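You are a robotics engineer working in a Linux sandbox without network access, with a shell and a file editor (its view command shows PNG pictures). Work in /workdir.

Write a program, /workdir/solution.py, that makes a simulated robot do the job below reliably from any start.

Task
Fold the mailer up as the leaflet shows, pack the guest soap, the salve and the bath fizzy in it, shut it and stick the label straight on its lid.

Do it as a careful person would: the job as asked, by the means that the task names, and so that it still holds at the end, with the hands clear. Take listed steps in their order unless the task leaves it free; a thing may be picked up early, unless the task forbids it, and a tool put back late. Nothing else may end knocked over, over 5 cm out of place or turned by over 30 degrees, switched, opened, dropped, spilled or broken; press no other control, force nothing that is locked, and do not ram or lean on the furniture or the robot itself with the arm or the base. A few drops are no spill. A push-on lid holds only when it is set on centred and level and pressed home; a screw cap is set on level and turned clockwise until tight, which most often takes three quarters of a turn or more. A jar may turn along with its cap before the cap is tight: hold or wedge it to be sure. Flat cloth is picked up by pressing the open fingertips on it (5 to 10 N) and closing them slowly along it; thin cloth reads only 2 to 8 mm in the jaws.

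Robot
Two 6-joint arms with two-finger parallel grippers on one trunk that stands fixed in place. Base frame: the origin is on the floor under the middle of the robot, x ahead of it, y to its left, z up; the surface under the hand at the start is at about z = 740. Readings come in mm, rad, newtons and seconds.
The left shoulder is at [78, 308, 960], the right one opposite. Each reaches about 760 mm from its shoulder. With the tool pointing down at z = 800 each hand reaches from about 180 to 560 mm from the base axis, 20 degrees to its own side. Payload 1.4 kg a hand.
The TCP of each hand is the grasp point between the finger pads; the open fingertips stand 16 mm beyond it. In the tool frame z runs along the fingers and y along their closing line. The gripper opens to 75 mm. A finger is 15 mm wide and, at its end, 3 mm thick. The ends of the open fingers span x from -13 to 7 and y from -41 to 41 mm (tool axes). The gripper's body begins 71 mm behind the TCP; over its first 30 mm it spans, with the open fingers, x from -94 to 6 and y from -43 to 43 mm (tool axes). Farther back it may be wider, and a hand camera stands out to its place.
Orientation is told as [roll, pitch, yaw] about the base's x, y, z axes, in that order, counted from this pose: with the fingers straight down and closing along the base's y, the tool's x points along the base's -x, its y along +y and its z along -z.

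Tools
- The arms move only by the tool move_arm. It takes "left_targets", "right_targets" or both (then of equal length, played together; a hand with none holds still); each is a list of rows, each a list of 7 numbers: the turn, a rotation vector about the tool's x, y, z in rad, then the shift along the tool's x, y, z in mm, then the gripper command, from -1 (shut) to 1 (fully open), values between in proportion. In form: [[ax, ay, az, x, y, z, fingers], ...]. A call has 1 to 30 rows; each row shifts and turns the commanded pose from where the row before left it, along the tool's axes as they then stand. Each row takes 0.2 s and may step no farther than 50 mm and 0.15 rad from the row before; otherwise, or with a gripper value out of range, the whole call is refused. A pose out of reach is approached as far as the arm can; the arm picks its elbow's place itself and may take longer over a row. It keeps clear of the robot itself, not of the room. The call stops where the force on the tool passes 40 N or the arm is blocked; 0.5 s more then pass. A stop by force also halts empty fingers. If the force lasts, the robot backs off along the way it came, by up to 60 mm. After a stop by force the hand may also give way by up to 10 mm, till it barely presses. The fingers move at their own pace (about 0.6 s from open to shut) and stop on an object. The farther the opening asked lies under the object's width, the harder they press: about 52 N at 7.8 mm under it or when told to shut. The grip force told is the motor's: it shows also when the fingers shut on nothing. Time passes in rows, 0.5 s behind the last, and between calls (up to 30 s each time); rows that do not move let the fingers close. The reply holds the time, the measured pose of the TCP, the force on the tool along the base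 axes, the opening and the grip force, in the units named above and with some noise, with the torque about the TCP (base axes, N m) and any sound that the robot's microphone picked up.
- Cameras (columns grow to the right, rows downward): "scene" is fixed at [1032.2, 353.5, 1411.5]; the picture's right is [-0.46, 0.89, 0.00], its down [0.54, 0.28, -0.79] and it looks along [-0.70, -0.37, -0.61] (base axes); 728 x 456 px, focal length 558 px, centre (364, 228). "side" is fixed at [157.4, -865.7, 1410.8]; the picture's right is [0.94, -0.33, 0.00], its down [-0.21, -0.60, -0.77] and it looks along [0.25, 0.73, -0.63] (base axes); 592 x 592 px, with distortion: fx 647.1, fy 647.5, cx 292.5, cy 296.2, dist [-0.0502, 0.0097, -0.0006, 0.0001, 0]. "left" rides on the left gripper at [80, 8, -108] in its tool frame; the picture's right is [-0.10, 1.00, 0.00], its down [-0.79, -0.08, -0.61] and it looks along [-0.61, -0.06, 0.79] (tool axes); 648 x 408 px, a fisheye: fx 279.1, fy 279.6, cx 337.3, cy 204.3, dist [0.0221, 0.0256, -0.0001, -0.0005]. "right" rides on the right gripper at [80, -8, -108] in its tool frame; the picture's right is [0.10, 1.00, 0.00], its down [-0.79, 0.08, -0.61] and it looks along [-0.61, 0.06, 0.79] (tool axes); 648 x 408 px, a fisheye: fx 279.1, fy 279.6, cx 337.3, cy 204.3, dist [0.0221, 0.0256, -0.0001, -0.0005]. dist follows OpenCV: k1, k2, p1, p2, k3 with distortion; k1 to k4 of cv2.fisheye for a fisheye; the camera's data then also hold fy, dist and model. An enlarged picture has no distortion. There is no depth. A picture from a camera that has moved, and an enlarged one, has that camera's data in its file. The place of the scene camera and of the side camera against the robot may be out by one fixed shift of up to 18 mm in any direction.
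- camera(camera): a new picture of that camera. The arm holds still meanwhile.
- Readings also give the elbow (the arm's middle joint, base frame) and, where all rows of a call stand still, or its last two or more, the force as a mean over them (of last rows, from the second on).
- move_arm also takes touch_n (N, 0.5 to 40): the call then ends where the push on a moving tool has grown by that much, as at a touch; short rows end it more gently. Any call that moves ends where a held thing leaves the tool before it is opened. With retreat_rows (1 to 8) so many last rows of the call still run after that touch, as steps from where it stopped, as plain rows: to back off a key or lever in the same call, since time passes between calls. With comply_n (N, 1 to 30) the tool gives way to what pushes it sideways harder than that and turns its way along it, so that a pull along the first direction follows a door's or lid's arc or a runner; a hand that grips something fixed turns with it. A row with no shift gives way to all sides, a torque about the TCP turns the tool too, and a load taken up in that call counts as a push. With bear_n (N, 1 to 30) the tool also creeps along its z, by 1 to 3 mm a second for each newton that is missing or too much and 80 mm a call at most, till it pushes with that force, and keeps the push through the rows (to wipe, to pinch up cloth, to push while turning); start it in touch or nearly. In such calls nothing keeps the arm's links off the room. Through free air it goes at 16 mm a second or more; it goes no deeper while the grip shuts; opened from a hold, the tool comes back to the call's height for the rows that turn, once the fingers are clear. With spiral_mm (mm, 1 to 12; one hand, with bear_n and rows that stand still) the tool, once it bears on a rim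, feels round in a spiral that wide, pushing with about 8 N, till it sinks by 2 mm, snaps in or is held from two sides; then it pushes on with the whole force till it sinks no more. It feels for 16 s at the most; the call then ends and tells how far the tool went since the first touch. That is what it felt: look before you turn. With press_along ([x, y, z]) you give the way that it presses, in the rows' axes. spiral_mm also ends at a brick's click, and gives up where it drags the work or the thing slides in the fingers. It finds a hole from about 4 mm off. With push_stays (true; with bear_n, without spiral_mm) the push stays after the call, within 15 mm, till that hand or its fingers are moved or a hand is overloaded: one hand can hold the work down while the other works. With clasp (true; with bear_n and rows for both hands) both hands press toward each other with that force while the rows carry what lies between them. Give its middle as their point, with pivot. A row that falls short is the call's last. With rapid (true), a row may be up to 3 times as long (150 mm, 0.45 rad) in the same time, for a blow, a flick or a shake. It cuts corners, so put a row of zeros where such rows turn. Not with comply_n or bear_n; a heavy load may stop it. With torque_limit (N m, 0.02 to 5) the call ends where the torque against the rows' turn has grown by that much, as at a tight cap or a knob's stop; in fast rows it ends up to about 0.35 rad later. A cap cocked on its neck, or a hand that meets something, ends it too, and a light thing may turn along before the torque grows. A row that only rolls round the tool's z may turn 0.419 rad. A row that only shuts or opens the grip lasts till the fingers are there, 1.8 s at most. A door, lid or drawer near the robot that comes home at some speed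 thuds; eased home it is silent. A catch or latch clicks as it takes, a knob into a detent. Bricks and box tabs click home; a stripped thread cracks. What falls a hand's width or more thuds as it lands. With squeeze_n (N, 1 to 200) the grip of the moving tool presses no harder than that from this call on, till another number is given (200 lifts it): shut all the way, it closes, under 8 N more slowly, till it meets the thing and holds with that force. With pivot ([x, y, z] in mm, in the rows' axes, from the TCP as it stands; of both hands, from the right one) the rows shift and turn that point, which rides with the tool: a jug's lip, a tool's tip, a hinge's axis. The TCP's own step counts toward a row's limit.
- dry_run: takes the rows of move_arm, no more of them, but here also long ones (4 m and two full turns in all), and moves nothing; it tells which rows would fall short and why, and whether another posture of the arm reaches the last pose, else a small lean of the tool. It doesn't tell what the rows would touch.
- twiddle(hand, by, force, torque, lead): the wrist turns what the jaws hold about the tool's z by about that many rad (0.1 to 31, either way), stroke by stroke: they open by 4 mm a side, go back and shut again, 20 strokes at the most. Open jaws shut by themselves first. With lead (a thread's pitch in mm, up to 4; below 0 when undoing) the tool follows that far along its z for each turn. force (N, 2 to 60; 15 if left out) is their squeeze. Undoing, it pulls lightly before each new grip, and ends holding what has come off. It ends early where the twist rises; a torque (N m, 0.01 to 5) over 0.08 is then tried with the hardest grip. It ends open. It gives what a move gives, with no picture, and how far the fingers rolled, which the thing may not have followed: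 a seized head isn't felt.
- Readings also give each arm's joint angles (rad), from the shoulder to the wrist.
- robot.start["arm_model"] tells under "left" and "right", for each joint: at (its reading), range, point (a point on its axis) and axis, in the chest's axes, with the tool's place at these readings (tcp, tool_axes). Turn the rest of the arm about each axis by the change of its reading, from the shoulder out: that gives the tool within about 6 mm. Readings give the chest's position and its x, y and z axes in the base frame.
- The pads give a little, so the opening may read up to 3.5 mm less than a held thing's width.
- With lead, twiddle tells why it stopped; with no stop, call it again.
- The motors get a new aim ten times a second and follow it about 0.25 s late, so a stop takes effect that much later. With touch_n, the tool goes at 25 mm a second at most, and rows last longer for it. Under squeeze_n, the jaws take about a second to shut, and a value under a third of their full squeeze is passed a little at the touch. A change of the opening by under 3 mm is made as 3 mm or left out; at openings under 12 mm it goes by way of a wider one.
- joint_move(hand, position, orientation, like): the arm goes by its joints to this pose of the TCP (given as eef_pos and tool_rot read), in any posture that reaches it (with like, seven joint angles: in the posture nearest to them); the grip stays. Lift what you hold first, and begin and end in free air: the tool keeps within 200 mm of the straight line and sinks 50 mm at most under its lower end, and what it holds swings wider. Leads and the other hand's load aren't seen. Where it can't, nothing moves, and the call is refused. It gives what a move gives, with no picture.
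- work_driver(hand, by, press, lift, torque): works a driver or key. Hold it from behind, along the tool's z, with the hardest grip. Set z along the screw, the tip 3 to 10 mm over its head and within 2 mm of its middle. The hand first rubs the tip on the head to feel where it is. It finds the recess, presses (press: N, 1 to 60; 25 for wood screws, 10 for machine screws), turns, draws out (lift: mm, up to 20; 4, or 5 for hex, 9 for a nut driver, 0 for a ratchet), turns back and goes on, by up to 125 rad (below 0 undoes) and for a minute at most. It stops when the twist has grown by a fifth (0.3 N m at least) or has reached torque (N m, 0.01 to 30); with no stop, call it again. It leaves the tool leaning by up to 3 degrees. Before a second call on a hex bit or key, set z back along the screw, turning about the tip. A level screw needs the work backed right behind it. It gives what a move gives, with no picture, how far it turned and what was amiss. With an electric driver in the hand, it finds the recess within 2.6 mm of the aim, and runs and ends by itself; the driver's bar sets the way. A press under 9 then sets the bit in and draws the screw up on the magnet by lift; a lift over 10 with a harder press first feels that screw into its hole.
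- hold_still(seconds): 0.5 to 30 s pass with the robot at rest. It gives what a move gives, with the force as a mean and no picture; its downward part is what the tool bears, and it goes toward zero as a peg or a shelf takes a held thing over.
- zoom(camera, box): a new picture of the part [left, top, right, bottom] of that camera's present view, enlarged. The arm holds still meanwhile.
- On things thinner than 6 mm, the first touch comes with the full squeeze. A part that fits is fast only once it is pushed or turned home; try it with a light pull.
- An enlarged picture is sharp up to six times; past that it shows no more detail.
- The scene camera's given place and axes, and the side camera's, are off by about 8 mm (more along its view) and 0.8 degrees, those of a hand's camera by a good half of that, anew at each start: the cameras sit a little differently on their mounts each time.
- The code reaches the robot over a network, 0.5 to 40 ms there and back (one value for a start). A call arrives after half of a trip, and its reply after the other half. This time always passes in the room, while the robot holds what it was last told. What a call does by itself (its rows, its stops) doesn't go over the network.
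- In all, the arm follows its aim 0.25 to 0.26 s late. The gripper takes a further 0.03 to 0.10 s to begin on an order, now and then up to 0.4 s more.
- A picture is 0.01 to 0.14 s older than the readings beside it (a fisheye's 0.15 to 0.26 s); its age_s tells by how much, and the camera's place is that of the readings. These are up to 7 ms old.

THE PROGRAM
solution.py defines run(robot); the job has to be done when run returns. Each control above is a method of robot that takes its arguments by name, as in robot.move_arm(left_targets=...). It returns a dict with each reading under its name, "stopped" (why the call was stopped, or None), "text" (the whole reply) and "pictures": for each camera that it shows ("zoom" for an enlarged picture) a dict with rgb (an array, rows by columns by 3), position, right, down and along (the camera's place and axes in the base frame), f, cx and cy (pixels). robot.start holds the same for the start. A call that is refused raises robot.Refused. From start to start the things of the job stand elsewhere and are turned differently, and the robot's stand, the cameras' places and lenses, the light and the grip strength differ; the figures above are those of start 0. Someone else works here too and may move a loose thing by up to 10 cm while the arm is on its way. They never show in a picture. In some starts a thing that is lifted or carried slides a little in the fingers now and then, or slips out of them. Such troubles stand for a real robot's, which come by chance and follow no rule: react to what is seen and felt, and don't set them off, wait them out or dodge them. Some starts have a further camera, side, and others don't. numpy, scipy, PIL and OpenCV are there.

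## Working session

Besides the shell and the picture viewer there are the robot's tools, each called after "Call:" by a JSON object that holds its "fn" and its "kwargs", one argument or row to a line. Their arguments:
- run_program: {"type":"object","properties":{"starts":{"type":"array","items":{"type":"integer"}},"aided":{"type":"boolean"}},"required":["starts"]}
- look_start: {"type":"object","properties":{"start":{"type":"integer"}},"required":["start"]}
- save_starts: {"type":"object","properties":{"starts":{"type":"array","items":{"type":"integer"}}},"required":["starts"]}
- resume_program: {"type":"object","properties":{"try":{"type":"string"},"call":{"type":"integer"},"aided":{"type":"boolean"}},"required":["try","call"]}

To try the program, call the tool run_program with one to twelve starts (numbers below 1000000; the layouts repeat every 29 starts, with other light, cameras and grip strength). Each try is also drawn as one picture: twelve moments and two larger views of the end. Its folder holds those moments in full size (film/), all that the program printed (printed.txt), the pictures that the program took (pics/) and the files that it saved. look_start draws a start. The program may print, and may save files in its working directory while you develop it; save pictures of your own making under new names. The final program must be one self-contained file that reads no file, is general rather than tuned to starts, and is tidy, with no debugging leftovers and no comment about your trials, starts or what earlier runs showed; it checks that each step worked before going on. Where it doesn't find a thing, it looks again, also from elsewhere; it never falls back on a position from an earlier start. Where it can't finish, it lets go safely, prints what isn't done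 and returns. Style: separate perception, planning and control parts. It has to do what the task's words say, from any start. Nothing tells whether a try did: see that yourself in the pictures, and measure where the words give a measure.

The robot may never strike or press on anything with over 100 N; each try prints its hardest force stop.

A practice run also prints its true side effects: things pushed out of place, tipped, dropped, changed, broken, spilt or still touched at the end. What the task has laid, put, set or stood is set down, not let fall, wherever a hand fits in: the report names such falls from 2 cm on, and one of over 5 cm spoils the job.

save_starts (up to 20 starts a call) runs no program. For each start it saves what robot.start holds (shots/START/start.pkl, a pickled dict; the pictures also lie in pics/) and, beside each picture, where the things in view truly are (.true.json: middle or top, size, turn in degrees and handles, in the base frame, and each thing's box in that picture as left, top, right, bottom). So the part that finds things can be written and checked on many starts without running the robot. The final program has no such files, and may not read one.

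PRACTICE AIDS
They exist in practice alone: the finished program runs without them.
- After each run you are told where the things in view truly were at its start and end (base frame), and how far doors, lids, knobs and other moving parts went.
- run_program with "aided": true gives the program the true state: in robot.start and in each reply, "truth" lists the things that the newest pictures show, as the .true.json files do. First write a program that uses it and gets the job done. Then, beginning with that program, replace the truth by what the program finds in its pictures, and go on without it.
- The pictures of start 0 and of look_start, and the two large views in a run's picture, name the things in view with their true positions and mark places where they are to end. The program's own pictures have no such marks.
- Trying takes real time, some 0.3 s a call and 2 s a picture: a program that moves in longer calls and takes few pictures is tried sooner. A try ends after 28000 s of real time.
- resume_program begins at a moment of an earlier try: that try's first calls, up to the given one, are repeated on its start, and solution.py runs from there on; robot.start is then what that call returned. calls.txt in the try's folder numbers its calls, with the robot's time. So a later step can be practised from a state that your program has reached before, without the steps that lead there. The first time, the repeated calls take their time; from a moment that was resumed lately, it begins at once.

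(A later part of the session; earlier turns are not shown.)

View /workdir/tmp/m.png

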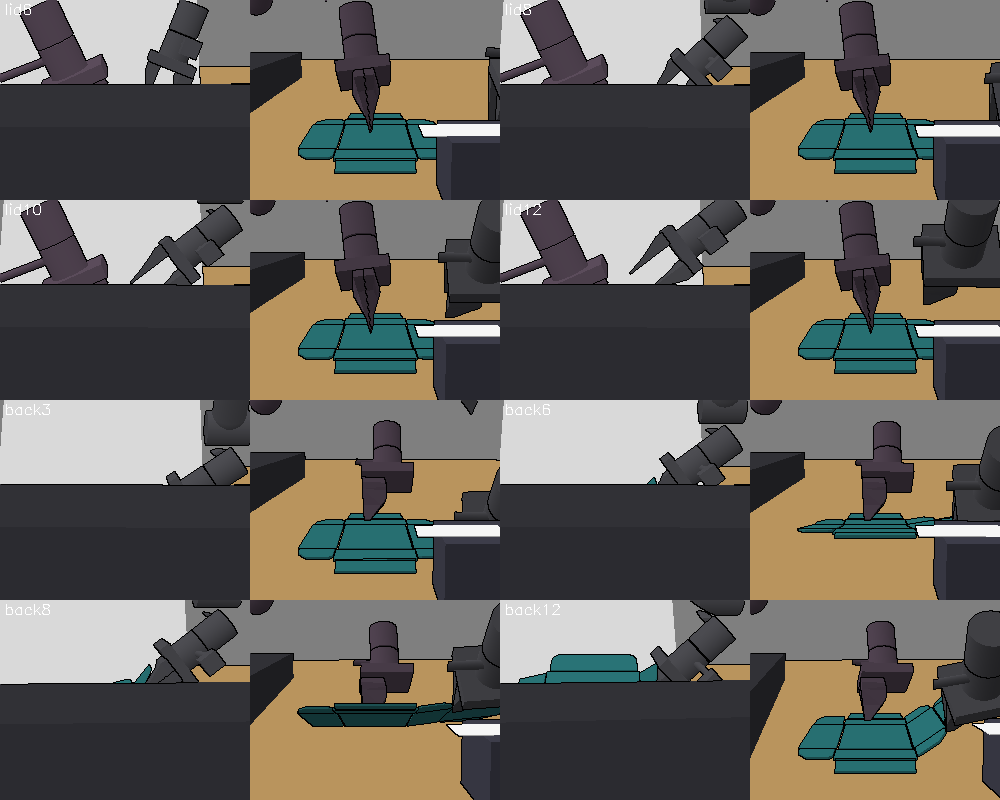

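```bash
cd /workdir && python3 - <<'E'
p='/workdir/sim.py'; s=open(p).read()
s=s.replace("""'rgba=".2 .2 .22 1"')""","""'group="4" rgba=".2 .2 .22 1"')""").replace("""'rgba=".25 .25 .3 1"')""","""'group="4" rgba=".25 .25 .3 1"')""").replace("""'rgba="1 1 1 1"')""","""'group="4" rgba="1 1 1 1"')""").replace("""'rgba=".9 .9 .9 1"')""","""'group="4" rgba=".9 .9 .9 1"')""")
s=s.replace("def cast(s,P,rays,shape,own=False):","def cast(s,P,rays,shape,own=False,room=1):").replace("np.array([1,1,1,not own,0,0]","np.array([1,1,1,not own,room,0]").replace("np.full(u.size,800)]),u.shape)","np.full(u.size,800)]),u.shape,room=0)")
s=s.replace("            b=''\n","            b=''; G[1:4]=[g.replace('/>',' group=\"4\"/>') for g in G[1:4]]\n")
s=s.replace("hits={k:v for k,v in s.hits.items() if v>0.2 and(tips or 'fin0' not in k)","hits={k:v for k,v in s.hits.items() if v>0.2 and(tips==k[0] or 'fin0' not in k)")
open(p,'w').write(s)
p='/workdir/des.py'; s=open(p).read()
s=s.replace("s.sim.report(f'{i}',True)","s.sim.report(f'{i}',h[0].upper())").replace("if each: print","if each and i>=each: print")
open(p,'w').write(s)
p='/workdir/src/45_folds.py'; s=open(p).read()
a=s.index('def catch_edge'); b=s.index('def fold_ear')
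s=s[:a]+'''def lift_edge(edge, outward, heading, length, degrees):
    """One finger presses against a flat panel's cut edge and, by friction, bends it up a little."""
    outward = np.array([*outward, 0.0])
    touch = Waypoint((*edge, 0), heading, 12 * outward[:2], FORK, finger=outward)
    beside = touch.but(5 * outward)
    stroke = [beside.but((0, 0, 60)), beside.but((0, 0, 6)), beside.but((0, 0, -0.7)),
              touch.but((0, 0, -0.7), force=-2 * outward)]
    for angle in np.linspace(0, degrees, 5):
        along = cosd(angle) * outward - sind(angle) * DOWN
        stroke.append(touch.but(length * (along - outward), force=-THRUST * along))
    return stroke + [touch.but(12 * outward - length * sind(degrees) * DOWN)]


def raise_lid():
    """One finger goes in under the bent-up flap and lifts the lid and the back wall."""
    def fork(position, lean):
        return Waypoint(position, -90, (lean, 0), FORK, finger=RIGHTWARD)

    stroke = [fork((146, 173, 20), 25), fork((143, 173, 3), 35), fork((124, 173, 3), 38),
              fork((110, 170, 14), 44), fork((96, 155, 30), 50)]
    stroke += [fork(apply(panel_frames({"back": a})["back"], (90, 130, 0)), 52) for a in (35, 50, 65, 75)]
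    return stroke + [fork((95, 125, 45), 52), fork((150, 125, 80), 45), fork((185, 110, 140), 25)]


def fold_back_wall(start):
    def rod(angle):
        spot = np.interp(angle, (60, 100), (80, 60)), np.interp(angle, (70, 100), (125, 104))
        return pushing_panel("back", spot, {"back": angle}, -90, (54, 0), angle / 55)

    stroke = [rod(a) for a in np.linspace(start - 12, OVERFOLD, 10)]
    return [stroke[0].but((60, 0, 110)), stroke[0].but((60, 0, 36)), stroke[0].but((35, 0, 14))] + stroke


def fold_front_wall():
    def fork(angle, radius, lean):
        frame = panel_frames({"front": angle})["front"]
        return Waypoint(apply(frame, (60, -56.5 - radius, 0)), 0, (0, -lean), FORK,
                        frame[:3, 2] * angle / 55, FORWARD)

    stroke = [fork(15, 72, 15), fork(2.5, 66, 18), fork(3.5, 47, 18)]
    return stroke + [fork(a, 44, np.interp(a, (60, 100), (18, 0))) for a in np.linspace(20, OVERFOLD, 9)]


'''+s[b:]
a=s.index('def raise_wing'); b=s.index('def roll_wing')
s=s[:a]+'''def raise_wing():
    def fork(angle, radius, lean):
        return Waypoint((98 + radius * cosd(angle), 0, radius * sind(angle)), -90, (lean, 0), FORK,
                        finger=RIGHTWARD)

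    return [fork(10, 134, 15), fork(1.5, 130, 18), fork(1.5, 112, 18), fork(10, 106, 22), fork(20, 92, 32),
            fork(32, 78, 35), fork(45, 62, 35), fork(60, 52, 30), fork(85, 48, 15)]


'''+s[b:]
open(p,'w').write(s)
p='/workdir/src/40_plan.py'; s=open(p).read()
s=s.replace('THRUST = 5.0 ','THRUST = 7.0 ').replace('lift it\n','lift it\nFORK = 40.0         # opening of a hand that has one finger under a panel and one over it\n'); open(p,'w').write(s)
E
cat > tmp/d2.py <<'E'
import sys; sys.path.insert(0,'/workdir')
from des import *
j=D(box=(350,-60,-90),feeder=(480,-380,-90),k=1e-3)
pin=j.do('left',pin_down((10,-5),0,(25,-8)),'pin')
j.do('right',lift_edge((135,173),(1,0),-90,48,40),'lift')
j.do('right',raise_lid(),'lid',2,(2,4,6,8,9,10))
j.unpin('left',pin); j.see()
pin=j.do('left',pin_down((135,-15),-90,(35,0)),'pin')
j.do('right',fold_back_wall(j.angles['back']),'back',1,(3,6,8,-1)); j.rig.wait(6)
j.off('right',(0,30,25),(0,60,25),(100,60,45),(110,0,120)); j.rep('off')
j.sim.save(2)
E
python3 build.py; time python3 tmp/d2.py
```

```text
pin t7 [350.0, -60.0, -90.0]  | 
lift t17 [350.1, -60.0, -89.9] rf=18 | 
  2 t19 [350.1, -60.0, -89.9] rf=18 | 
  3 t20 [350.1, -60.0, -89.9] rf=35 | Rfin0/right flap 1
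  4 t21 [350.1, -60.0, -89.9] back=4 lid=5 rf=48 | Rfin0/right flap 4
  5 t22 [350.1, -60.0, -89.9] back=25 lid=6 rf=42 | Rfin0/right flap 4.8
  6 t22 [350.0, -60.0, -89.9] back=42 rf=42 | Rfin0/right flap 3.1, Rfin1/right flap 0.7
  7 t23 [349.9, -60.0, -90.0] back=51 lid=-5 rf=41 | Rfin0/right flap 8.4, Rfin1/right flap 3.5
  8 t24 [348.3, -60.9, -90.9] back=53 lid=-5 rf=45 | Rfin0/right flap 11.2, Rfin1/right flap 4.9
  9 t25 [348.4, -60.8, -90.9] back=28 lid=-4 rf=42 | Rfin0/right flap 9.8, Rfin1/right flap 4.4
  10 t27 [348.4, -60.9, -90.9] back=22 lid=-4 rf=30 | Rfin0/right flap 0.8
  11 t29 [348.4, -60.9, -90.9] back=22 lid=-4 rf=30 | 
lid t29 [348.4, -60.9, -90.9] back=22 lid=-4 rf=30 | 
pin t38 [348.4, -60.9, -90.9] back=21 lid=-4 rf=30 | 
  1 t42 [348.2, -61.1, -91.0] back=21 lid=-5 rf=30 | 
  2 t43 [348.1, -61.2, -91.1] back=21 lid=-4 rf=30 | 
  3 t44 [348.2, -61.1, -91.0] back=15 lid=-5 rf=49 | Rfin1/right flap 2.1, Rfin0/right flap 6
  4 t45 [348.3, -61.1, -91.0] back=20 lid=-5 rf=44 | Rfin1/right flap 2.9
  5 t45 [348.3, -61.0, -90.9] back=30 lid=-3 lfe=4 lo=4 rf=38 | Rfin0/right flap 1.6, Rfin1/right flap 0.7
  6 t46 [348.3, -61.0, -90.9] back=45 lid=-3 lfe=3 lo=3 rf=37 | Rfin0/right flap 1.4
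  7 t47 [347.8, -61.0, -91.1] back=56 lid=-5 lfe=3 lo=3 rf=35 | Rfin0/right flap 2.6, Rfin1/right flap 4.2, Rfin0/back 8
  8 t47 [347.1, -60.7, -91.3] back=67 lid=-5 lfe=3 lbe=-3 lo=3 rf=36 | Rfin0/back 14.6, Rfin1/right flap 7.6, Rbody/right flap 3.5, Rfin0/right flap 6.6
  9 t48 [346.5, -60.4, -91.5] back=67 lid=-5 lfe=3 lbe=-3 rf=48 | Rbody/right flap 7.5, Rfin0/back 13.9, Rfin0/right flap 7.3
  10 t49 [345.9, -60.0, -91.7] back=68 lid=-5 lfe=3 lbe=-3 rf=50 | Rbody/right flap 5.8, Rfin0/back 16.6, Rfin0/right flap 8.5, FORCE right 39
  11 t49 [345.6, -59.6, -91.8] back=71 lid=-5 lfe=3 lbe=-3 rf=49 | Rbody/right flap 7.1, Rfin0/back 18, Rfin0/right flap 12.1, FORCE right 42
  12 t50 [345.5, -59.4, -91.8] back=74 lid=-5 lfe=3 lbe=-3 rf=47 | Rbody/right flap 9.3, Rfin0/back 23.2, Rfin0/right flap 11.8, Rfin0/lid 1.1, FORCE right 49
back t50 [345.5, -59.4, -91.8] back=74 lid=-5 lfe=3 lbe=-3 rf=47 | 
off t60 [344.1, -56.4, -92.4] back=37 lid=-4 lfe=3 rf=32 | Rbody/right flap 9.9, FORCE right 46
real	0m5.802s
user	0m5.929s
sys	0m0.132s
```

View /workdir/tmp/m.png

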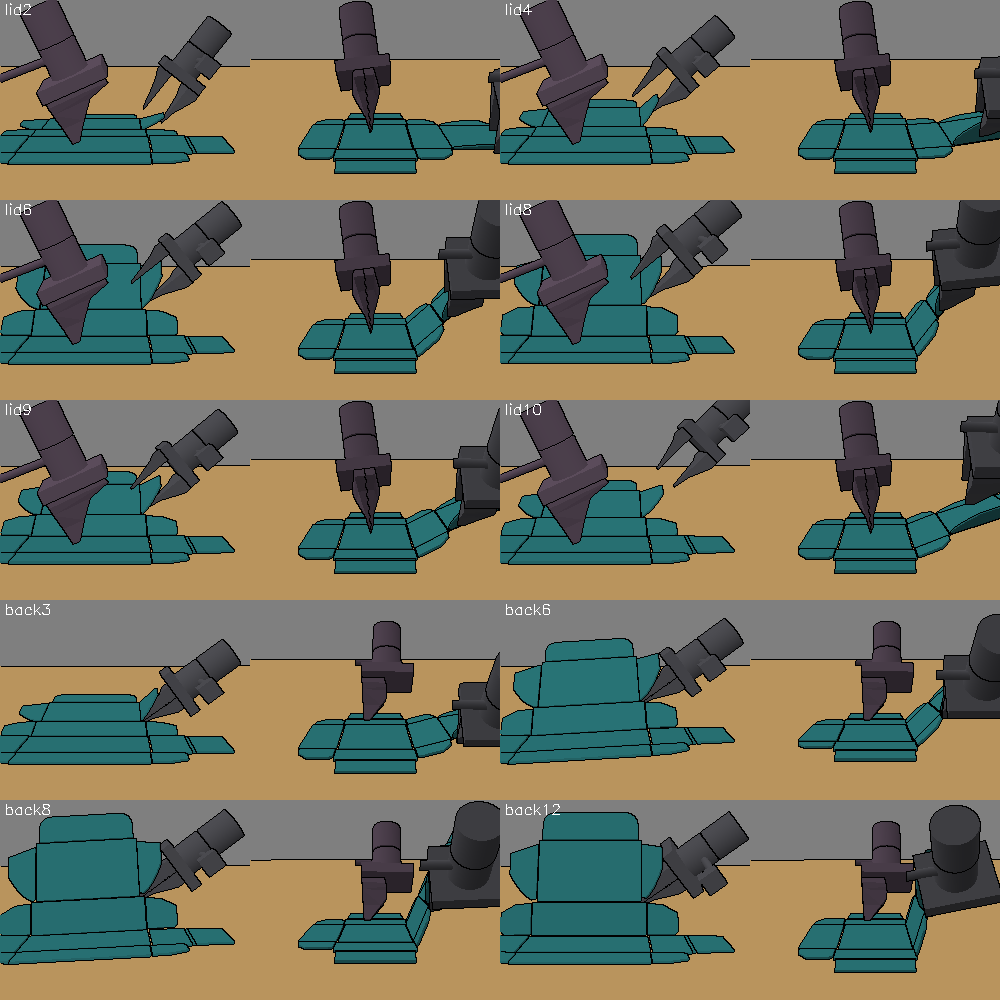

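```bash
cd /workdir && cat > tmp/d1.py <<'E'
import sys; sys.path.insert(0,'/workdir')
from des import *
geos=[Geo(b,feeder=(b[0]+60,b[1]-310,-90)) for b in[(385,-160,-90),(385,-10,-90)]]
for h in ['left']:
  for X in (40,60,75):
    for hd in ((-170,-100),(-100,-40),(-40,70)):
        print(h,X,end=' ')
        search(geos,lambda x:[({h:(mir(h,grip((X,x[0],6),x[1],x[2:4])),0)},{'back':w,'lid':8}) for w in(115,136)],[(-95,-30),hd,(0,62),(-50,20)],ok=[('fin0',''),('fin1','table'),('fin1','front'),('fin1','bottom'),('fin1','outer')],it=25,pop=6)
E
time python3 tmp/d1.py
```

```text
left 40 [ -75. -144.   41.  -30.] 14.2 ('joint', 0)
left 40 [-94. -99.  43. -40.] 1.0 ('Lfin3/left flap', 1)
left 40 [-93.  -1.   3. -32.] 30 ('', 0)
left 60 [ -66. -140.   41.  -32.] 23.0 ('joint', 0)
left 60 [-95. -92.  46. -36.] 0.9 ('Lfin2/left flap', 0)
left 60 [-80.  17.  31. -29.] 30 ('', 0)
left 75 [ -77. -128.   47.  -22.] 30 ('', 0)
left 75 [-82. -94.  26. -45.] 0.8 ('Lcam/beam', 1)
left 75 [-83.  36.  25. -23.] 30 ('', 0)
real	0m8.844s
user	0m8.991s
sys	0m0.124s
```

```bash
cd /workdir && sed -i 's/m.opt.enableflags=0/m.opt.enableflags=0; m.opt.disableflags|=int(mujoco.mjtDisableBit.mjDSBL_MIDPHASE); m.body_margin[m.geom_bodyid[m.geom_contype>1]]=.03/' des.py && time python3 tmp/d1.py; grep -l "robot's body" runs/*/log.txt runs/*/printed.txt; cat exp/e12.py exp/e13.py | head -60
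```

```text
left 40 [ -93. -146.   40.  -21.] 6.8 ('Lbody/left flap', 1)
left 40 [-94. -98.  43. -40.] 0.5 ('Lcam/table', 0)
left 40 [-81.  31.  48. -26.] 18.7 ('Lfin2/front', 0)
left 60 [ -91. -146.   39.  -21.] 9.6 ('Lbody/left flap', 1)
left 60 [-86. -99.  41. -41.] 0.4 ('Lcam/beam', 1)
left 60 [-78.  31.  46. -27.] 19.3 ('joint', 1)
left 75 [ -94. -146.   38.  -17.] 11.9 ('joint', 0)
left 75 [-69. -98.  24. -46.] 0.3 ('Lcam/beam', 1)
left 75 [-95.  36.  46. -14.] 19.4 ('Lbody/left flap', 0)
runs/016_start3/log.txt
runs/022_start3/log.txt
import time
def run(robot):
    job=begin(robot); rig=job.rig
    G=0; l=35
    F=lambda x,z:(fing(grip((x,0,z),-90,(l,0)),G,(1,0,0)),G)
    T=lambda:[tangles(job).get('right '+n) for n in('outer','top','inner')]
    A=lambda a,r:F(98+r*cosd(a)+1.5*sind(a),1.5+r*sind(a)-1.5*cosd(a))
    tsee(job,'right top')
    for top,t in ((120,0),(120,4),(120,10),(120,20),(120,60),(120,120),(136,0),(136,10)):
        mv(job,160,R=[A(25,65)]+[A(a,45) for a in np.linspace(50,top,5)]); t0=time.time(); a=T()[0]
        for k in range(0,t,30): rig.wait(min(30,t))
        t1=time.time()-t0; f=(rig.force('right')@job.box[:3,:3]).round(1)
        mv(job,160,R=[A(a,45) for a in np.linspace(top,50,6)]+[A(25,65)]); say(top,t,a,'->',T()[0],f,round(t1,1))
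    status(job,'end')
def run(robot):
    job=begin(robot); rig=job.rig
    for y,z,hd,l in ((-50,750,90,0),(-50,750,90,-35),(-50,750,90,-60),(-50,815,90,-85),(-50,880,90,0),(-50,750,180,0),(-520,750,-90,0)):
        r=dry(job,'right',[grip((400,y,900),180),grip((450,y,z),hd,(l,0)),grip((100,y,z),hd,(l,0))]); say(y,z,hd,l,r['text'][-170:])
    say(list(r))
    Lp=lambda z:grip((-75,0,z),-120,(-8,-12)); Rp=lambda z:grip((75,0,z),-60,(8,-12))
    tr(job,Lp(60),Rp(60)); mv(job,80,Lp(10),Rp(10))
    D=inverse(job.box)@on_table(385,0,-90); N=5
    for s in (0,.25,.5,.75,1):
        B=blend(np.eye(4),D,s); o=[]
        for h,P in(('left',Lp),('right',Rp)):
            d=unit((D@P(4)-P(4))[:3,3]); o.append(push(job,h,B@P(4),N*(0.6*d*(s>0)-[0,0,1])))
        mv(job,30,*o); status(job,f'drag{s}'); say('   lag',*[(apply(inverse(job.box),rig.tip(h)[:3,3])-(B@P(4))[:3,3]) for h,P in(('left',Lp),('right',Rp))],d)
    job.box=job.box@D
    mv(job,100,[Lp(4),Lp(100)],[Rp(4),Rp(100)]); refind(job); checkpoint(job,'placed')
    Lp=lambda z:grip((-10,20,z),-150,(-40,0))
    tr(job,Lp(60),grip((80,-120,60),0)); mv(job,80,Lp(15)); mv(job,30,push(job,'left',Lp(6),(0,0,-18)))
    G=40
    F=lambda y,z,l=12:(fing(grip((50,y,z),0,(0,-l)),G,(0,-1,0)),G)
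    A=lambda a,r,dz=0,ex=0:F(-56.5-r*cosd(a)+ex,r*sind(a)+dz)
    tsee(job,'front'); T=lambda:tangles(job).get('front')
    for k in range(4):
        a0=T(); e=-56.5-57.8*cosd(a0)
        mv(job,80,R=[F(e-6,25),F(e-6,6)]); mv(job,40,R=[F(e-5,0),F(e+3,0),F(e+8,1)]); status(job,'push')
        mv(job,60,R=[F(e+8,4),F(e+9,10),F(e+10,16)]); a1=T()
        mv(job,60,R=[F(e-6,16)]); say(a0,a1,T())
        if T()>6: break
    checkpoint(job,'f')
real	0m12.744s
user	0m12.698s
sys	0m0.163s
```

```bash
cd /workdir && head -9 runs/022_start3/log.txt | cut -c1-260; cat > exp/e16.py <<'E'
import re
def run(robot):
    job=begin(robot); rig=job.rig; rng=np.random.default_rng(0); out=[]
    job.travel({h:rest_pose(h) for h in HANDS})
    while len(out)<120:
        y=rng.uniform(-330,60); z=rng.choice([745,765,805,880]); hd=rng.uniform(-160,40); l=rng.uniform(0,65); a=rng.uniform(-100,10); lean=(l*cosd(a),l*sind(a))
        xs=[x for x in range(460,130,-15)]; ps=[]
        for x in xs:
            p=grip((x,y,z),hd-90,(lean[1],-lean[0]))
            if joint_margin('right',p)>0.05: ps.append(p)
            elif ps: break
        if len(ps)<8: continue
        pre=swing('right',rig.command['right'],ps[0])[:8]
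        r=dry(job,'right',pre+ps); t=r['text']
        out.append((len(pre),ps,t)); 
        if len(out)<4: say(t[-300:])
    pickle.dump(out,open('body.pkl','wb'))
E
python3 build.py exp/e16.py
```

```text
-50 750 90 0 right hand would fall short: row 3 (row 3: joint 6 at its end (1 is at the shoulder); short by 351.0 mm and 0.017 rad; no clear posture reaches the last pose from here)
-50 750 90 -35 right hand would fall short: row 2, 3 (row 2: joint 6 at its end (1 is at the shoulder); short by 5.0 mm and 0.052 rad; no clear posture reaches the last pose from here)
-50 750 90 -60 right hand would fall short: row 3 (row 3: joint 6 at its end (1 is at the shoulder); short by 313.0 mm and 0.0 rad; no clear posture reaches the last pose from here)
-50 815 90 -85 right hand would fall short: row 2, 3 (row 2: joint 4 at its end (1 is at the shoulder); short by 11.0 mm and 0.192 rad; no clear posture reaches the last pose from here)
-50 880 90 0 right hand would fall short: row 3 (row 3: joint 6 at its end (1 is at the shoulder); short by 351.0 mm and 0.017 rad; no clear posture reaches the last pose from here)
-50 750 180 0 right hand would fall short: row 3 (row 3: the arm would meet the robot's body; short by 78.0 mm and 0.0 rad; no clear posture reaches the last pose from here)
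-520 750 -90 0 right hand would fall short: row 3 (row 3: joint 6 at its end (1 is at the shoulder); short by 291.0 mm and 0.017 rad; no clear posture reaches the last pose from here)
['stopped', 'text', 'right hand would fall short', 'truth', 'pictures']
drag0 L[-76.5  -1.9   4.1] F[2. 3. 7.] g0.0 R[77.5 -3.   3.6] F[-2.  2.  8.] g0.0 |  | box [ 417.  -44.  741. -102.    0.]
```

Call:
{"fn": "run_program", "kwargs": {
  "starts": [3],
  "aided": true
}}

```text
start 3: the program ran to its end; ended at 3 s after 121 calls; force stops 0; side effects: none; picture: runs/025_start3/film.png
truly, at the start (base frame, mm): mailer middle [417.0, -44.0, 741.0], turned -102.0 degrees; guest soap middle [525.0, 282.0, 757.0], turned 115.0 degrees; mailer inside top [420.0, -45.0, 743.0], turned -102.0 degrees; salve middle [602.0, 278.0, 756.0], turned 107.0 degrees; bath fizzy middle [620.0, 357.0, 756.0], turned -68.0 degrees; label middle [502.0, -438.0, 815.0], turned -72.0 degrees; body wash bottle middle [249.0, 667.0, 1155.0], turned 3.0 degrees; body wash bottle middle [368.0, 668.0, 1155.0], turned -3.0 degrees; body lotion bottle middle [249.0, 666.0, 842.0], turned 0.0 degrees; body wash bottle middle [309.0, 713.0, 1155.0], turned -1.0 degrees; body lotion bottle middle [132.0, 661.0, 842.0], turned 1.0 degrees; body lotion bottle middle [367.0, 664.0, 842.0], turned 1.0 degrees; body lotion bottle middle [310.0, 706.0, 842.0], turned 7.0 degrees; body wash bottle middle [426.0, 713.0, 1155.0], turned 7.0 degrees; body wash bottle middle [485.0, 672.0, 1155.0], turned 0.0 degrees; body lotion bottle middle [74.0, 706.0, 842.0], turned 5.0 degrees
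truly, at the end (base frame, mm): mailer middle [417.0, -44.0, 741.0], turned -102.0 degrees; guest soap middle [525.0, 282.0, 757.0], turned 115.0 degrees; mailer inside top [420.0, -45.0, 743.0], turned -102.0 degrees; salve middle [602.0, 278.0, 756.0], turned 107.0 degrees; bath fizzy middle [620.0, 357.0, 756.0], turned -68.0 degrees; label middle [502.0, -438.0, 815.0], turned -72.0 degrees; mailer right inner wall middle [378.0, -232.0, 741.0], turned to 0.0 degrees (shut 90.0, open 0.0); mailer right wall top middle [384.0, -201.0, 741.0], turned to 0.0 degrees (shut 90.0, open 0.0); mailer right front ear middle [310.0, -144.0, 741.0], turned to -0.0 degrees (shut 90.0, open 0.0); mailer right outer wall middle [391.0, -169.0, 741.0], turned to -0.0 degrees (shut 90.0, open 0.0); mailer right back ear middle [475.0, -179.0, 741.0], turned to 0.0 degrees (shut 90.0, open 0.0); mailer left front ear middle [358.0, 90.0, 741.0], turned to -0.0 degrees (shut 90.0, open 0.0); mailer left inner wall middle [455.0, 144.0, 741.0], turned to 0.0 degrees (shut 90.0, open 0.0); label feeder middle [538.0, -426.0, 777.0], turned -72.0 degrees; mailer left wall top middle [449.0, 112.0, 741.0], turned to 0.0 degrees (shut 90.0, open 0.0); mailer left outer wall middle [442.0, 81.0, 741.0], turned to -0.0 degrees (shut 90.0, open 0.0)
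truly, parts that move: mailer right inner wall turns from 90 (shut) to 0 (open) degrees: 0 at the start, 0 to 0 on the way, 0 at the end; mailer right wall top turns from 90 (shut) to 0 (open) degrees: 0 at the start, 0 to 0 on the way, 0 at the end; mailer right front ear turns from 90 (shut) to 0 (open) degrees: -0 at the start, -0 to -0 on the way, -0 at the end; mailer right outer wall turns from 90 (shut) to 0 (open) degrees: -0 at the start, -0 to -0 on the way, -0 at the end; mailer right back ear turns from 90 (shut) to 0 (open) degrees: 0 at the start, 0 to 0 on the way, 0 at the end; mailer left front ear turns from 90 (shut) to 0 (open) degrees: -0 at the start, -0 to -0 on the way, -0 at the end; mailer left inner wall turns from 90 (shut) to 0 (open) degrees: 0 at the start, 0 to 0 on the way, 0 at the end; mailer left wall top turns from 90 (shut) to 0 (open) degrees: 0 at the start, 0 to 0 on the way, 0 at the end
```

```bash
cd /workdir && cat > tmp/a.py <<'E'
import sys,pickle,re; sys.path.insert(0,'/workdir')
from lib import *
np.set_printoptions(suppress=True,linewidth=170,precision=0)
out=pickle.load(open('runs/025_start3/body.pkl','rb'))
def parts(p):
    _,P,D=arm_chain(joint_angles('right',p))
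    return dict(tip=p[:3,3],fin=apply(p,(-30,0,-55)),body=apply(p,(-39,0,-92)),cyl=apply(p,(-39,0,-140)),wr=P[4],j4=P[3],cam=apply(p,(85,-8,-124)),mot=P[4]-70*D[4])
def beam(q): return np.hypot(max(q[0]-155,0),max(q[2]-852,790-q[2],0))
def tower(q): return np.hypot(np.hypot(q[0]-60,q[1]+300),max(q[2]-990,0))
n=0; OK=[];BAD=[]
for k,ps,t in out:
    m=re.search(r"\(row (\d+): ([^;]*)",t)
    if m and 'body' in m[2] and int(m[1])>k+1:
        i=int(m[1])-k-1; P=parts(blend(ps[i-1],ps[i],.5)); OK.append(ps[i-1]); BAD.append(ps[i])
        n+=1
        if n<26: print(P['tip'],' '.join(f'{k}={beam(v):.0f}' for k,v in P.items()),'tower',min((round(tower(v)),k) for k,v in P.items()))
print(n,len(out),set(re.search(r"\(row (\d+): ([^;]*)",t)[2] for k,ps,t in out if '(row' in t))
E
python3 tmp/a.py
```

```text
[272.  26. 765.] tip=120 fin=104 body=90 cyl=76 wr=80 j4=117 cam=30 mot=136 tower (228, 'j4')
[ 212. -213.  765.] tip=63 fin=67 body=69 cyl=82 wr=110 j4=174 cam=43 mot=163 tower (157, 'j4')
[212. -78. 765.] tip=63 fin=80 body=88 cyl=105 wr=130 j4=181 cam=21 mot=179 tower (156, 'cam')
[272.  53. 765.] tip=120 fin=93 body=74 cyl=59 wr=70 j4=125 cam=26 mot=117 tower (268, 'cam')
[ 212. -141.  805.] tip=58 fin=31 body=47 cyl=89 wr=127 j4=195 cam=93 mot=158 tower (146, 'j4')
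[ 212. -204.  880.] tip=64 fin=107 body=138 cyl=176 wr=212 j4=280 cam=113 mot=249 tower (69, 'cam')
[198.  17. 765.] tip=49 fin=59 body=64 cyl=84 wr=116 j4=182 cam=29 mot=139 tower (250, 'cam')
[318. -23. 745.] tip=169 fin=131 body=105 cyl=65 wr=38 j4=90 cam=49 mot=79 tower (264, 'j4')
[ 302. -310.  745.] tip=154 fin=164 body=164 cyl=158 wr=164 j4=198 cam=40 mot=233 tower (139, 'cam')
[ 198. -188.  765.] tip=49 fin=63 body=70 cyl=71 wr=78 j4=134 cam=47 mot=141 tower (109, 'cam')
[ 288. -158.  765.] tip=135 fin=143 body=142 cyl=140 wr=150 j4=184 cam=37 mot=215 tower (142, 'cam')
[ 212. -136.  765.] tip=63 fin=50 body=46 cyl=66 wr=97 j4=160 cam=46 mot=144 tower (145, 'cam')
[198. -53. 805.] tip=42 fin=29 body=52 cyl=97 wr=138 j4=211 cam=107 mot=153 tower (239, 'cam')
[258.  -9. 745.] tip=112 fin=133 body=140 cyl=141 wr=142 j4=122 cam=24 mot=196 tower (235, 'j4')
[ 242. -226.  765.] tip=91 fin=112 body=120 cyl=130 wr=148 j4=200 cam=27 mot=209 tower (128, 'cam')
[ 168. -314.  880.] tip=31 fin=89 body=126 cyl=173 wr=214 j4=287 cam=149 mot=236 tower (108, 'tip')
[ 228. -304.  765.] tip=77 fin=72 body=66 cyl=66 wr=89 j4=156 cam=27 mot=134 tower (84, 'cam')
[212.  16. 745.] tip=73 fin=69 body=68 cyl=64 wr=81 j4=139 cam=12 mot=121 tower (258, 'j4')
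[ 272. -114.  745.] tip=126 fin=84 body=63 cyl=39 wr=49 j4=112 cam=64 mot=94 tower (176, 'cam')
[ 152. -114.  880.] tip=28 fin=78 body=104 cyl=132 wr=156 j4=229 cam=52 mot=145 tower (114, 'cam')
[302. -75. 805.] tip=148 fin=103 body=73 cyl=45 wr=54 j4=114 cam=32 mot=96 tower (185, 'cam')
[ 228. -139.  765.] tip=77 fin=57 body=45 cyl=58 wr=91 j4=161 cam=40 mot=120 tower (144, 'cam')
[198.  58. 805.] tip=42 fin=60 body=62 cyl=57 wr=62 j4=83 cam=42 mot=120 tower (180, 'j4')
[ 258. -265.  745.] tip=112 fin=96 body=83 cyl=58 wr=37 j4=90 cam=40 mot=94 tower (82, 'cam')
[ 228. -104.  805.] tip=72 fin=63 body=67 cyl=89 wr=122 j4=194 cam=20 mot=141 tower (147, 'cam')
88 120 {"the arm would meet the robot's body"}
```

```bash
cd /workdir && python3 - <<'E'
p='/workdir/src/45_folds.py'; s=open(p).read()
a=s.index('def raise_lid'); b=s.index('def fold_front_wall')
s=s[:a]+'''def behind_lid(angle):
    """Shut fingers that reach in from the side, under the flap, to just beyond the lid's crease."""
    spot = (np.interp(angle, (70, 100), (76, 66)), np.interp(angle, (30, 100), (138, 124)))
    return pushing_panel("back", spot, {"back": angle}, -90, (55, 0), angle / 60)


def raise_lid():
    def rod(x, y, z, lean=55):
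        return Waypoint((x, y, z), -90, (lean, 0))

    return [rod(150, 160, 35, 25), rod(142, 160, 4, 45), rod(122, 160, 4, 50), rod(108, 156, 12),
            rod(102, 150, 30), rod(86, 140, 22), *map(behind_lid, np.linspace(20, 100, 7))]


def leave_lid(angle):
    """Let the back wall spring back, and draw the fingers out from behind it."""
    stroke = [behind_lid(a).but(force=np.zeros(3)) for a in np.linspace(angle, 0.42 * angle, 4)]
    return stroke + [stroke[-1].but(back=50), stroke[-1].but((40, 0, 40), back=80)]


def fold_back_wall(start):
    stroke = [*map(behind_lid, np.linspace(start - 5, OVERFOLD, 9))]
    return [stroke[0].but((40, 0, 40), back=80), stroke[0].but(back=70)] + stroke


'''+s[b:]
open(p,'w').write(s)
E
cat >> des.py <<'E'
    def put(s,*b):
        a=s.sim.m.jnt_qposadr[s.sim.m.body('bottom').jntadr[0]]; s.sim.d.qpos[a:a+7]=[b[0]/1e3,b[1]/1e3,.74,cosd(b[2]/2),0,0,sind(b[2]/2)]; s.rig.wait(); s.see()
E
cat > tmp/d2.py <<'E'
import sys; sys.path.insert(0,'/workdir')
from des import *
j=D(box=(340,-60,-90),feeder=(480,-380,-90),k=1e-3,leaf=640)
pin=j.do('left',pin_down((10,-20),0,(25,-8)),'pin')
j.do('right',lift_edge((135,173),(1,0),-90,48,40),'lift')
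j.do('right',raise_lid(),'lid',2,(3,5,8,-1))
j.do('right',leave_lid(100),'leave',1)
j.unpin('left',pin); j.put(390,-60,-90)
pin=j.do('left',pin_down((60,-78),31,(46,-27)),'pin')
j.do('right',fold_back_wall(j.angles['back']),'back',1,(3,-1)); j.rig.wait(6)
j.do('right',leave_lid(136),'leave')
j.sim.save(2)
E
python3 build.py; time python3 tmp/d2.py
```

```text
pin t7 [340.0, -60.0, -90.0]  | 
lift t17 [340.1, -60.0, -89.9] rf=18 | 
  2 t20 [340.1, -60.0, -89.9] rf=21 | Rfin0/right flap 0.4
  3 t20 [340.1, -60.0, -89.9] rf=35 | Rfin0/right flap 2.1
  4 t21 [340.1, -60.0, -89.9] back=5 lid=3 rf=47 | Rfin0/right flap 1.9
  5 t22 [340.1, -60.0, -89.9] rf=82 | Rfin0/right flap 3.7
  6 t22 [340.1, -60.0, -89.9] lid=8 rf=108 | Rfin0/right flap 4.8
  7 t23 [340.1, -59.9, -89.9] back=4 lid=22 rf=108 | Rfin0/right flap 4.3
  8 t24 [340.0, -59.9, -89.9] back=10 lid=36 rf=108 | Rfin0/right flap 4.3
  9 t25 [340.0, -59.9, -89.8] back=19 lid=45 rf=109 | Rfin0/right flap 4.2
  10 t25 [340.0, -59.8, -89.8] back=28 lid=54 rf=113 | Rfin0/right flap 4.2
  11 t26 [340.0, -59.8, -89.8] back=36 lid=50 rf=115 | Rfin0/right flap 5.3
  12 t27 [340.0, -59.8, -89.8] back=13 lid=28 rf=68 | Rfin0/right flap 4.1
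lid t27 [340.0, -59.8, -89.8] back=13 lid=28 rf=68 | 
  1 t29 [340.0, -59.8, -89.8] back=12 lid=28 rf=68 | 
  2 t29 [340.1, -59.8, -89.8] back=10 lid=26 rf=67 | 
  3 t30 [340.1, -59.9, -89.8] lid=19 rf=67 | Rfin1/right flap 0.6
  4 t32 [340.1, -59.9, -89.8] back=12 lid=27 rf=65 | Rfin0/right flap 0.7, Rfin1/right flap 0.4
  5 t34 [340.1, -59.9, -89.8] back=12 lid=28 rf=65 | 
leave t34 [340.1, -59.9, -89.8] back=12 lid=28 rf=65 | 
pin t42 [390.1, -60.1, -90.0] back=12 lid=28 rf=65 | FORCE left 41
  1 t46 [390.2, -60.3, -90.1] back=12 lid=28 rf=65 | LIMIT right 4 0, FORCE right 120
  2 t47 [390.3, -60.4, -90.1] back=12 lid=28 rf=65 | 
  3 t48 [390.3, -60.4, -90.1] back=19 lid=30 rf=65 | Rfin0/lid 1.1
  4 t49 [390.3, -60.4, -90.1] back=30 lid=36 rf=65 | Rfin0/lid 1.3
  5 t50 [390.2, -60.4, -90.1] front=3 back=43 lid=41 rf=65 | Rfin0/lid 1.4
  6 t51 [390.2, -60.4, -90.1] back=61 lid=40 rf=65 | Rfin0/lid 2
  7 t52 [390.2, -60.4, -90.1] back=79 lid=43 rf=65 | Rfin0/lid 2.8
  8 t52 [390.2, -60.4, -90.1] back=94 lid=49 rf=65 | Rfin0/lid 3.8
  9 t53 [390.2, -60.4, -90.1] back=111 lid=48 rf=65 | Rfin0/lid 3.3
  10 t54 [390.2, -60.3, -90.1] back=127 lid=40 tuck=-4 rf=65 | Rfin0/lid 7.2, Lfin2/tuck 2.5, Lfin3/tuck 2.6
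back t54 [390.2, -60.3, -90.1] back=127 lid=40 tuck=-4 rf=65 | 
leave t68 [390.2, -60.3, -90.1] back=76 lid=35 rf=65 | Lfin3/tuck 0.8
real	0m6.204s
user	0m5.595s
sys	0m0.193s
```

```bash
cd /workdir && python3 - <<'E'
p='/workdir/src/45_folds.py'; s=open(p).read()
a=s.index('def behind_lid'); b=s.index('def fold_front_wall')
s=s[:a]+'''def holding_flap(wall, flap):
    """Fingers that pinch the right flap from the side, with back wall and flap at these angles."""
    flat = Waypoint((107, 175, CARD / 2), -90, (90, 0))
    frames = panel_frames({"back": wall, "right flap": flap})
    return flat.but(pose=frames["right flap"] @ flat.pose, force=frames["back"][:3, 2] * wall / 50)


def take_flap():
    """One finger goes in under the bent-up flap, and the hand shuts on it."""
    def fork(x, z, lean):
        return Waypoint((x, 175, z), -90, (lean, 0), FORK, finger=RIGHTWARD)

    return [fork(146, 20, 25), fork(143, 3, 35), fork(124, 3, 38), fork(110, 9, 40), fork(102, 15, 40),
            holding_flap(0, 50).but(opening=14), holding_flap(0, 50)]


def raise_lid():
    return [holding_flap(a, 50 + a / 7) for a in np.linspace(10, 68, 6)]


def release_flap():
    slack = holding_flap(36, 36).but(force=np.zeros(3))
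    return [holding_flap(52, 50), slack, slack.but(opening=FORK), slack.but(back=50, opening=FORK)]


def behind_wall(angle, height):
    """Shut fingers that reach in from the side, behind the back wall or the foot of the lid."""
    return pushing_panel("back", (70, 56.5 + height), {"back": angle}, -90, (55, 0), angle / 60)


def fold_back_wall(start):
    """The fingers first lift by the lid, since lower down they would bend the wall's ear."""
    stroke = [behind_wall(a, np.interp(a, (30, 70), (76, 68))) for a in np.linspace(start - 14, 105, 7)]
    return [stroke[0].but((60, -10, 70), back=40), stroke[0].but((50, 0, 0), back=40), *stroke,
            behind_wall(75, 68), behind_wall(45, 68), behind_wall(40, 50),
            *(behind_wall(a, 47) for a in np.linspace(55, OVERFOLD, 7))]


def leave_back_wall():
    stroke = [behind_wall(a, 50).but(force=np.zeros(3)) for a in (115, 90, 62)]
    return stroke + [stroke[-1].but((25, 0, 0), back=80)]


'''+s[b:]
open(p,'w').write(s)
p='/workdir/des.py'; s=open(p).read()
s=s.replace("        if tag: s.rep(tag)\n","        if tag: print(s.sim.report(tag),margins(h,st,s.boxes))\n").replace("s.span=190\n","s.span=190; s.boxes=WORK\n")
s=s.replace("class D(Job)",'''WORK=[(385,-160,-90),(385,-10,-90)]; FLAT=[(290,-190,-90),(290,-10,-90),(350,-190,-90),(350,-10,-90)]
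def margins(h,st,boxes):
    m,i,b=min((joint_margin(h,on_table(*b)@w.pose),i,b) for b in boxes for i,w in enumerate(for_hand(h,st)))
    return '' if m>.12 else f'!!margin {np.degrees(m):.0f} wp{i} {b} {np.degrees(joint_angles(h,on_table(*b)@for_hand(h,st)[i].pose)).round()}'
class D(Job)''')
open(p,'w').write(s)
E
cat > tmp/d2.py <<'E'
import sys; sys.path.insert(0,'/workdir')
from des import *
j=D(box=(340,-60,-90),feeder=(480,-380,-90),k=1e-3,leaf=640); j.boxes=FLAT
pin=j.do('left',pin_down((10,-20),0,(25,-8)),'pin')
j.do('right',lift_edge((135,173),(1,0),-90,48,40),'lift')
j.do('right',take_flap(),'take',2,(-1,))
j.do('right',raise_lid(),'lid',2,(-1,)); j.rig.wait(4)
j.do('right',release_flap(),'leave')
j.unpin('left',pin); j.put(385,-60,-90); j.boxes=WORK
pin=j.do('left',pin_down((60,-78),31,(46,-27)),'pin')
j.do('right',fold_back_wall(j.angles['back']),'back',2,(3,-1)); j.rig.wait(6)
j.do('right',leave_back_wall(),'leave')
j.sim.save(2)
E
python3 build.py; time python3 tmp/d2.py
```

```text
pin t7 [340.0, -60.0, -90.0]  |  
lift t17 [340.1, -60.0, -89.9] rf=18 |  
  2 t19 [340.1, -60.0, -89.9] rf=18 | 
  3 t20 [340.1, -60.0, -89.9] rf=30 | Rfin0/right flap 2.8
  4 t20 [340.1, -60.0, -89.9] rf=43 | Rfin0/right flap 1.2
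  5 t21 [340.1, -60.0, -89.9] rf=43 | Rfin0/right flap 1
  6 t22 [340.0, -56.8, -90.1] rf=50 | Rfin0/right flap 95.7
take t22 [340.0, -56.8, -90.1] rf=50 |  
  2 t25 [342.8, -42.1, -95.4] back=23 lid=15 rf=51 | Rfin0/right flap 129.3
  3 t26 [346.3, -37.8, -98.2] back=30 lid=20 rf=51 | Rfin0/right flap 58.8
  4 t26 [352.1, -29.9, -104.0] back=36 lid=27 rf=46 | Rfin0/right flap 103.3
  5 t27 [363.8, -24.7, -110.9] back=45 lid=30 rf=40 | Rfin0/right flap 198.9
lid t27 [363.8, -24.7, -110.9] back=45 lid=30 rf=40 |  
leave t36 [382.6, -11.5, -110.8] back=21 lid=16 rf=29 |  
pin t45 [385.1, -60.1, -90.0] back=21 lid=16 rf=29 | FORCE left 40 
  2 t51 [385.4, -60.2, -90.0] back=13 lid=14 rf=53 | Rbody/feeder 35.4, FORCE right 39, Rfin1/right flap 2.5, Rfin0/right flap 1.2
  3 t52 [385.8, -59.8, -89.7] front=4 back=21 lid=4 rf=53 | Rbody/right flap 1, Rfin0/right flap 0.9, Rfin1/right flap 1.4
  4 t53 [385.3, -59.8, -89.7] front=9 back=26 lid=-5 lo=3 rf=52 | Rbody/right flap 3.4, Rfin0/right flap 2.9, Rfin1/right flap 2.5
  5 t54 [385.0, -59.8, -89.8] front=10 back=36 lid=-5 lo=4 rf=51 | Rbody/right flap 7.1, Rfin0/right flap 6.8, Rfin1/right flap 6.2
  6 t54 [384.8, -59.6, -89.7] front=10 back=47 lid=-5 lo=4 rf=48 | Rfin0/right flap 11.2, Rbody/right flap 12.1, Rfin0/lid 9.3
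  7 t55 [382.9, -60.5, -90.6] front=12 back=49 lid=-5 lo=5 rf=47 | Rbody/right flap 9.5, Rfin0/lid 7.6, Rfin0/right flap 8.1
  8 t56 [380.0, -62.3, -92.6] front=7 back=62 lid=-5 lfe=3 lbe=-4 lo=5 rf=44 | Rbody/right flap 16.1, Rfin0/lid 23.1, Rfin0/right flap 7.2
  9 t57 [383.8, -58.6, -90.1] front=9 back=55 lid=-5 lfe=3 lbe=-3 lo=4 rf=46 | Rbody/right flap 9, Rfin0/lid 16.4
  10 t58 [385.8, -56.8, -89.0] front=5 back=37 lid=15 lfe=3 lbe=-3 lo=3 rf=45 | Rbody/right flap 2.7, Rfin0/lid 5
  11 t59 [386.0, -56.7, -88.9] back=43 lid=14 lfe=3 lbe=-3 rf=43 | Rbody/right flap 3, Rfin0/lid 8.2, Rfin0/back 6.6, Rfin0/right flap 2.5
  12 t60 [385.9, -56.6, -88.9] back=55 lfe=3 lbe=-3 rf=43 | Rbody/right flap 2.2, Rfin0/back 9.1, Rfin0/right flap 1.4
  13 t60 [385.6, -56.7, -89.1] back=63 lid=-5 lfe=3 lbe=-3 rf=43 | Rbody/right flap 5.8, Rfin0/back 10.1, Rfin0/right flap 1.8
  14 t61 [384.1, -57.7, -89.9] back=63 lid=-5 lfe=3 lbe=-3 rf=45 | Rbody/right flap 7.7, Rfin0/back 11.8, Rfin0/right flap 5
  15 t62 [381.4, -59.2, -91.5] back=67 lid=-5 lfe=3 lbe=-3 rf=48 | Rbody/right flap 10.1, Rfin0/back 13.6, Rfin0/right flap 8.1
  16 t62 [380.3, -59.6, -92.0] back=71 lid=-5 lfe=3 lbe=-3 rf=47 | Rbody/right flap 11.2, Rfin0/back 18.3, Rfin0/right flap 1.7
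  17 t63 [379.8, -59.7, -92.2] back=76 lid=-5 lfe=3 lbe=-3 rf=45 | Rbody/right flap 11.6, Rfin0/back 18.2, Rfin0/right flap 0.4
  18 t64 [379.6, -59.5, -92.3] back=81 lid=-5 lfe=3 lbe=-3 rf=42 | Rbody/right flap 11.4, Rfin0/back 20.2
back t64 [379.6, -59.5, -92.3] back=81 lid=-5 lfe=3 lbe=-3 rf=42 |  !!margin -19 wp0 (385, -160, -90) [-19.  84.  14. 107.  39. -32.]
leave t75 [379.4, -59.5, -92.4] back=69 lid=19 lfe=3 rf=33 | Rbody/right flap 11.4, Rfin1/right back ear 0.5 !!margin -3 wp3 (385, -160, -90) [-21.  70.  45.  91.  40. -33.]
real	0m7.902s
user	0m7.282s
sys	0m0.246s
```

```bash
cd /workdir && cat > tmp/d1.py <<'E'
import sys; sys.path.insert(0,'/workdir')
from des import *
def hf(w,f,phi,X,Y):
    p=turn_about(np.array([X,Y,0.]),(0,0,1),phi)@grip((X,Y,1.5),-90,(90,0)); a={'back':w,'right flap':f}
    return {'right':(panel_frames(a)['right flap']@p,3)},a
ok=[('fin','flap'),('fin','tuck'),('fin','lid')]
print('stage1')
for x0 in (290,320,345):
  geos=[Geo(b,feeder=(b[0]+60,b[1]-310,-90),leaf=x0+290) for b in[(x0,-180,-90),(x0,-10,-90)]]
  for W in (75,90):
    print(x0,W,end=' '); search(geos,lambda x:[hf(0,x[0],x[2],x[3],x[4]),hf(W,x[1],x[2],x[3],x[4])],[(40,60),(20,65),(-10,30),(103,112),(165,192)],ok=ok,it=14,pop=5)
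print('stage2')
for x0 in (350,375):
  geos=[Geo(b,feeder=(b[0]+10,b[1]-320,-90),leaf=x0+230) for b in[(x0,-160,-90),(x0,-10,-90)]]
  for W in (36,48,62):
    print(x0,W,end=' '); search(geos,lambda x:[hf(W,x[0],x[2],x[3],x[4]),hf(136,x[1],x[2],x[3],x[4])],[(20,65),(-3,20),(20,70),(103,118),(165,192)],ok=ok,it=14,pop=5)
for x0 in (335,355,375):
  geos=[Geo(b) for b in[(x0,-160,-90),(x0,-10,-90)]]; h='left'
  print('hold',x0,end=' ')
  search(geos,lambda x:[({h:(mir(h,grip((55,x[0],6),x[1],x[2:4])),0)},{'back':w,'lid':2}) for w in(115,136)],[(-95,-30),(-10,70),(0,62),(-50,20)],ok=[('fin0',''),('fin1','table'),('fin1','front'),('fin1','bottom'),('fin1','outer')],it=20,pop=6)
E
time python3 tmp/d1.py
```

```text
stage1
290 75 [ 59.  37.   9. 111. 177.] 18.3 ('Rcam/feeder', 1)
290 90 [ 58.  29.  14. 108. 167.] 8.2 ('joint', 1)
320 75 [ 60.  39.   4. 112. 186.] 20.6 ('Rfin0/table', 0)
320 90 [ 59.  32.  12. 104. 165.] 6.4 ('joint', 1)
345 75 [ 60.  42.   1. 109. 186.] 18.4 ('Rfin0/table', 0)
345 90 [ 60.  26.  12. 106. 176.] -12.9 ('joint', 0)
stage2
350 36 [ 62.   2.  44. 105. 165.] -3.0 ('Rcam/feeder', 0)
350 48 [ 52.  -3.  54. 111. 166.] 6.4 ('joint', 1)
350 62 [ 63.  -3.  52. 103. 167.] 6.9 ('joint', 1)
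375 36 [ 64.   5.  41. 106. 167.] -12.9 ('joint', 1)
375 48 [ 56.  -0.  49. 103. 165.] 11.9 ('Rcam/feeder', 0)
375 62 [ 47.  -3.  54. 110. 165.] 13.6 ('joint', 0)
hold 335 [-69.   1.   1. -30.] 8.1 ('Lbody/tuck', 1)
hold 355 [-59.  22.  41. -29.] 14.6 ('Lbody/tuck', 1)
hold 375 [-92.   6.  12. -29.] 22.2 ('Lbody/tuck', 1)
real	0m16.215s
user	0m15.205s
sys	0m0.292s
```

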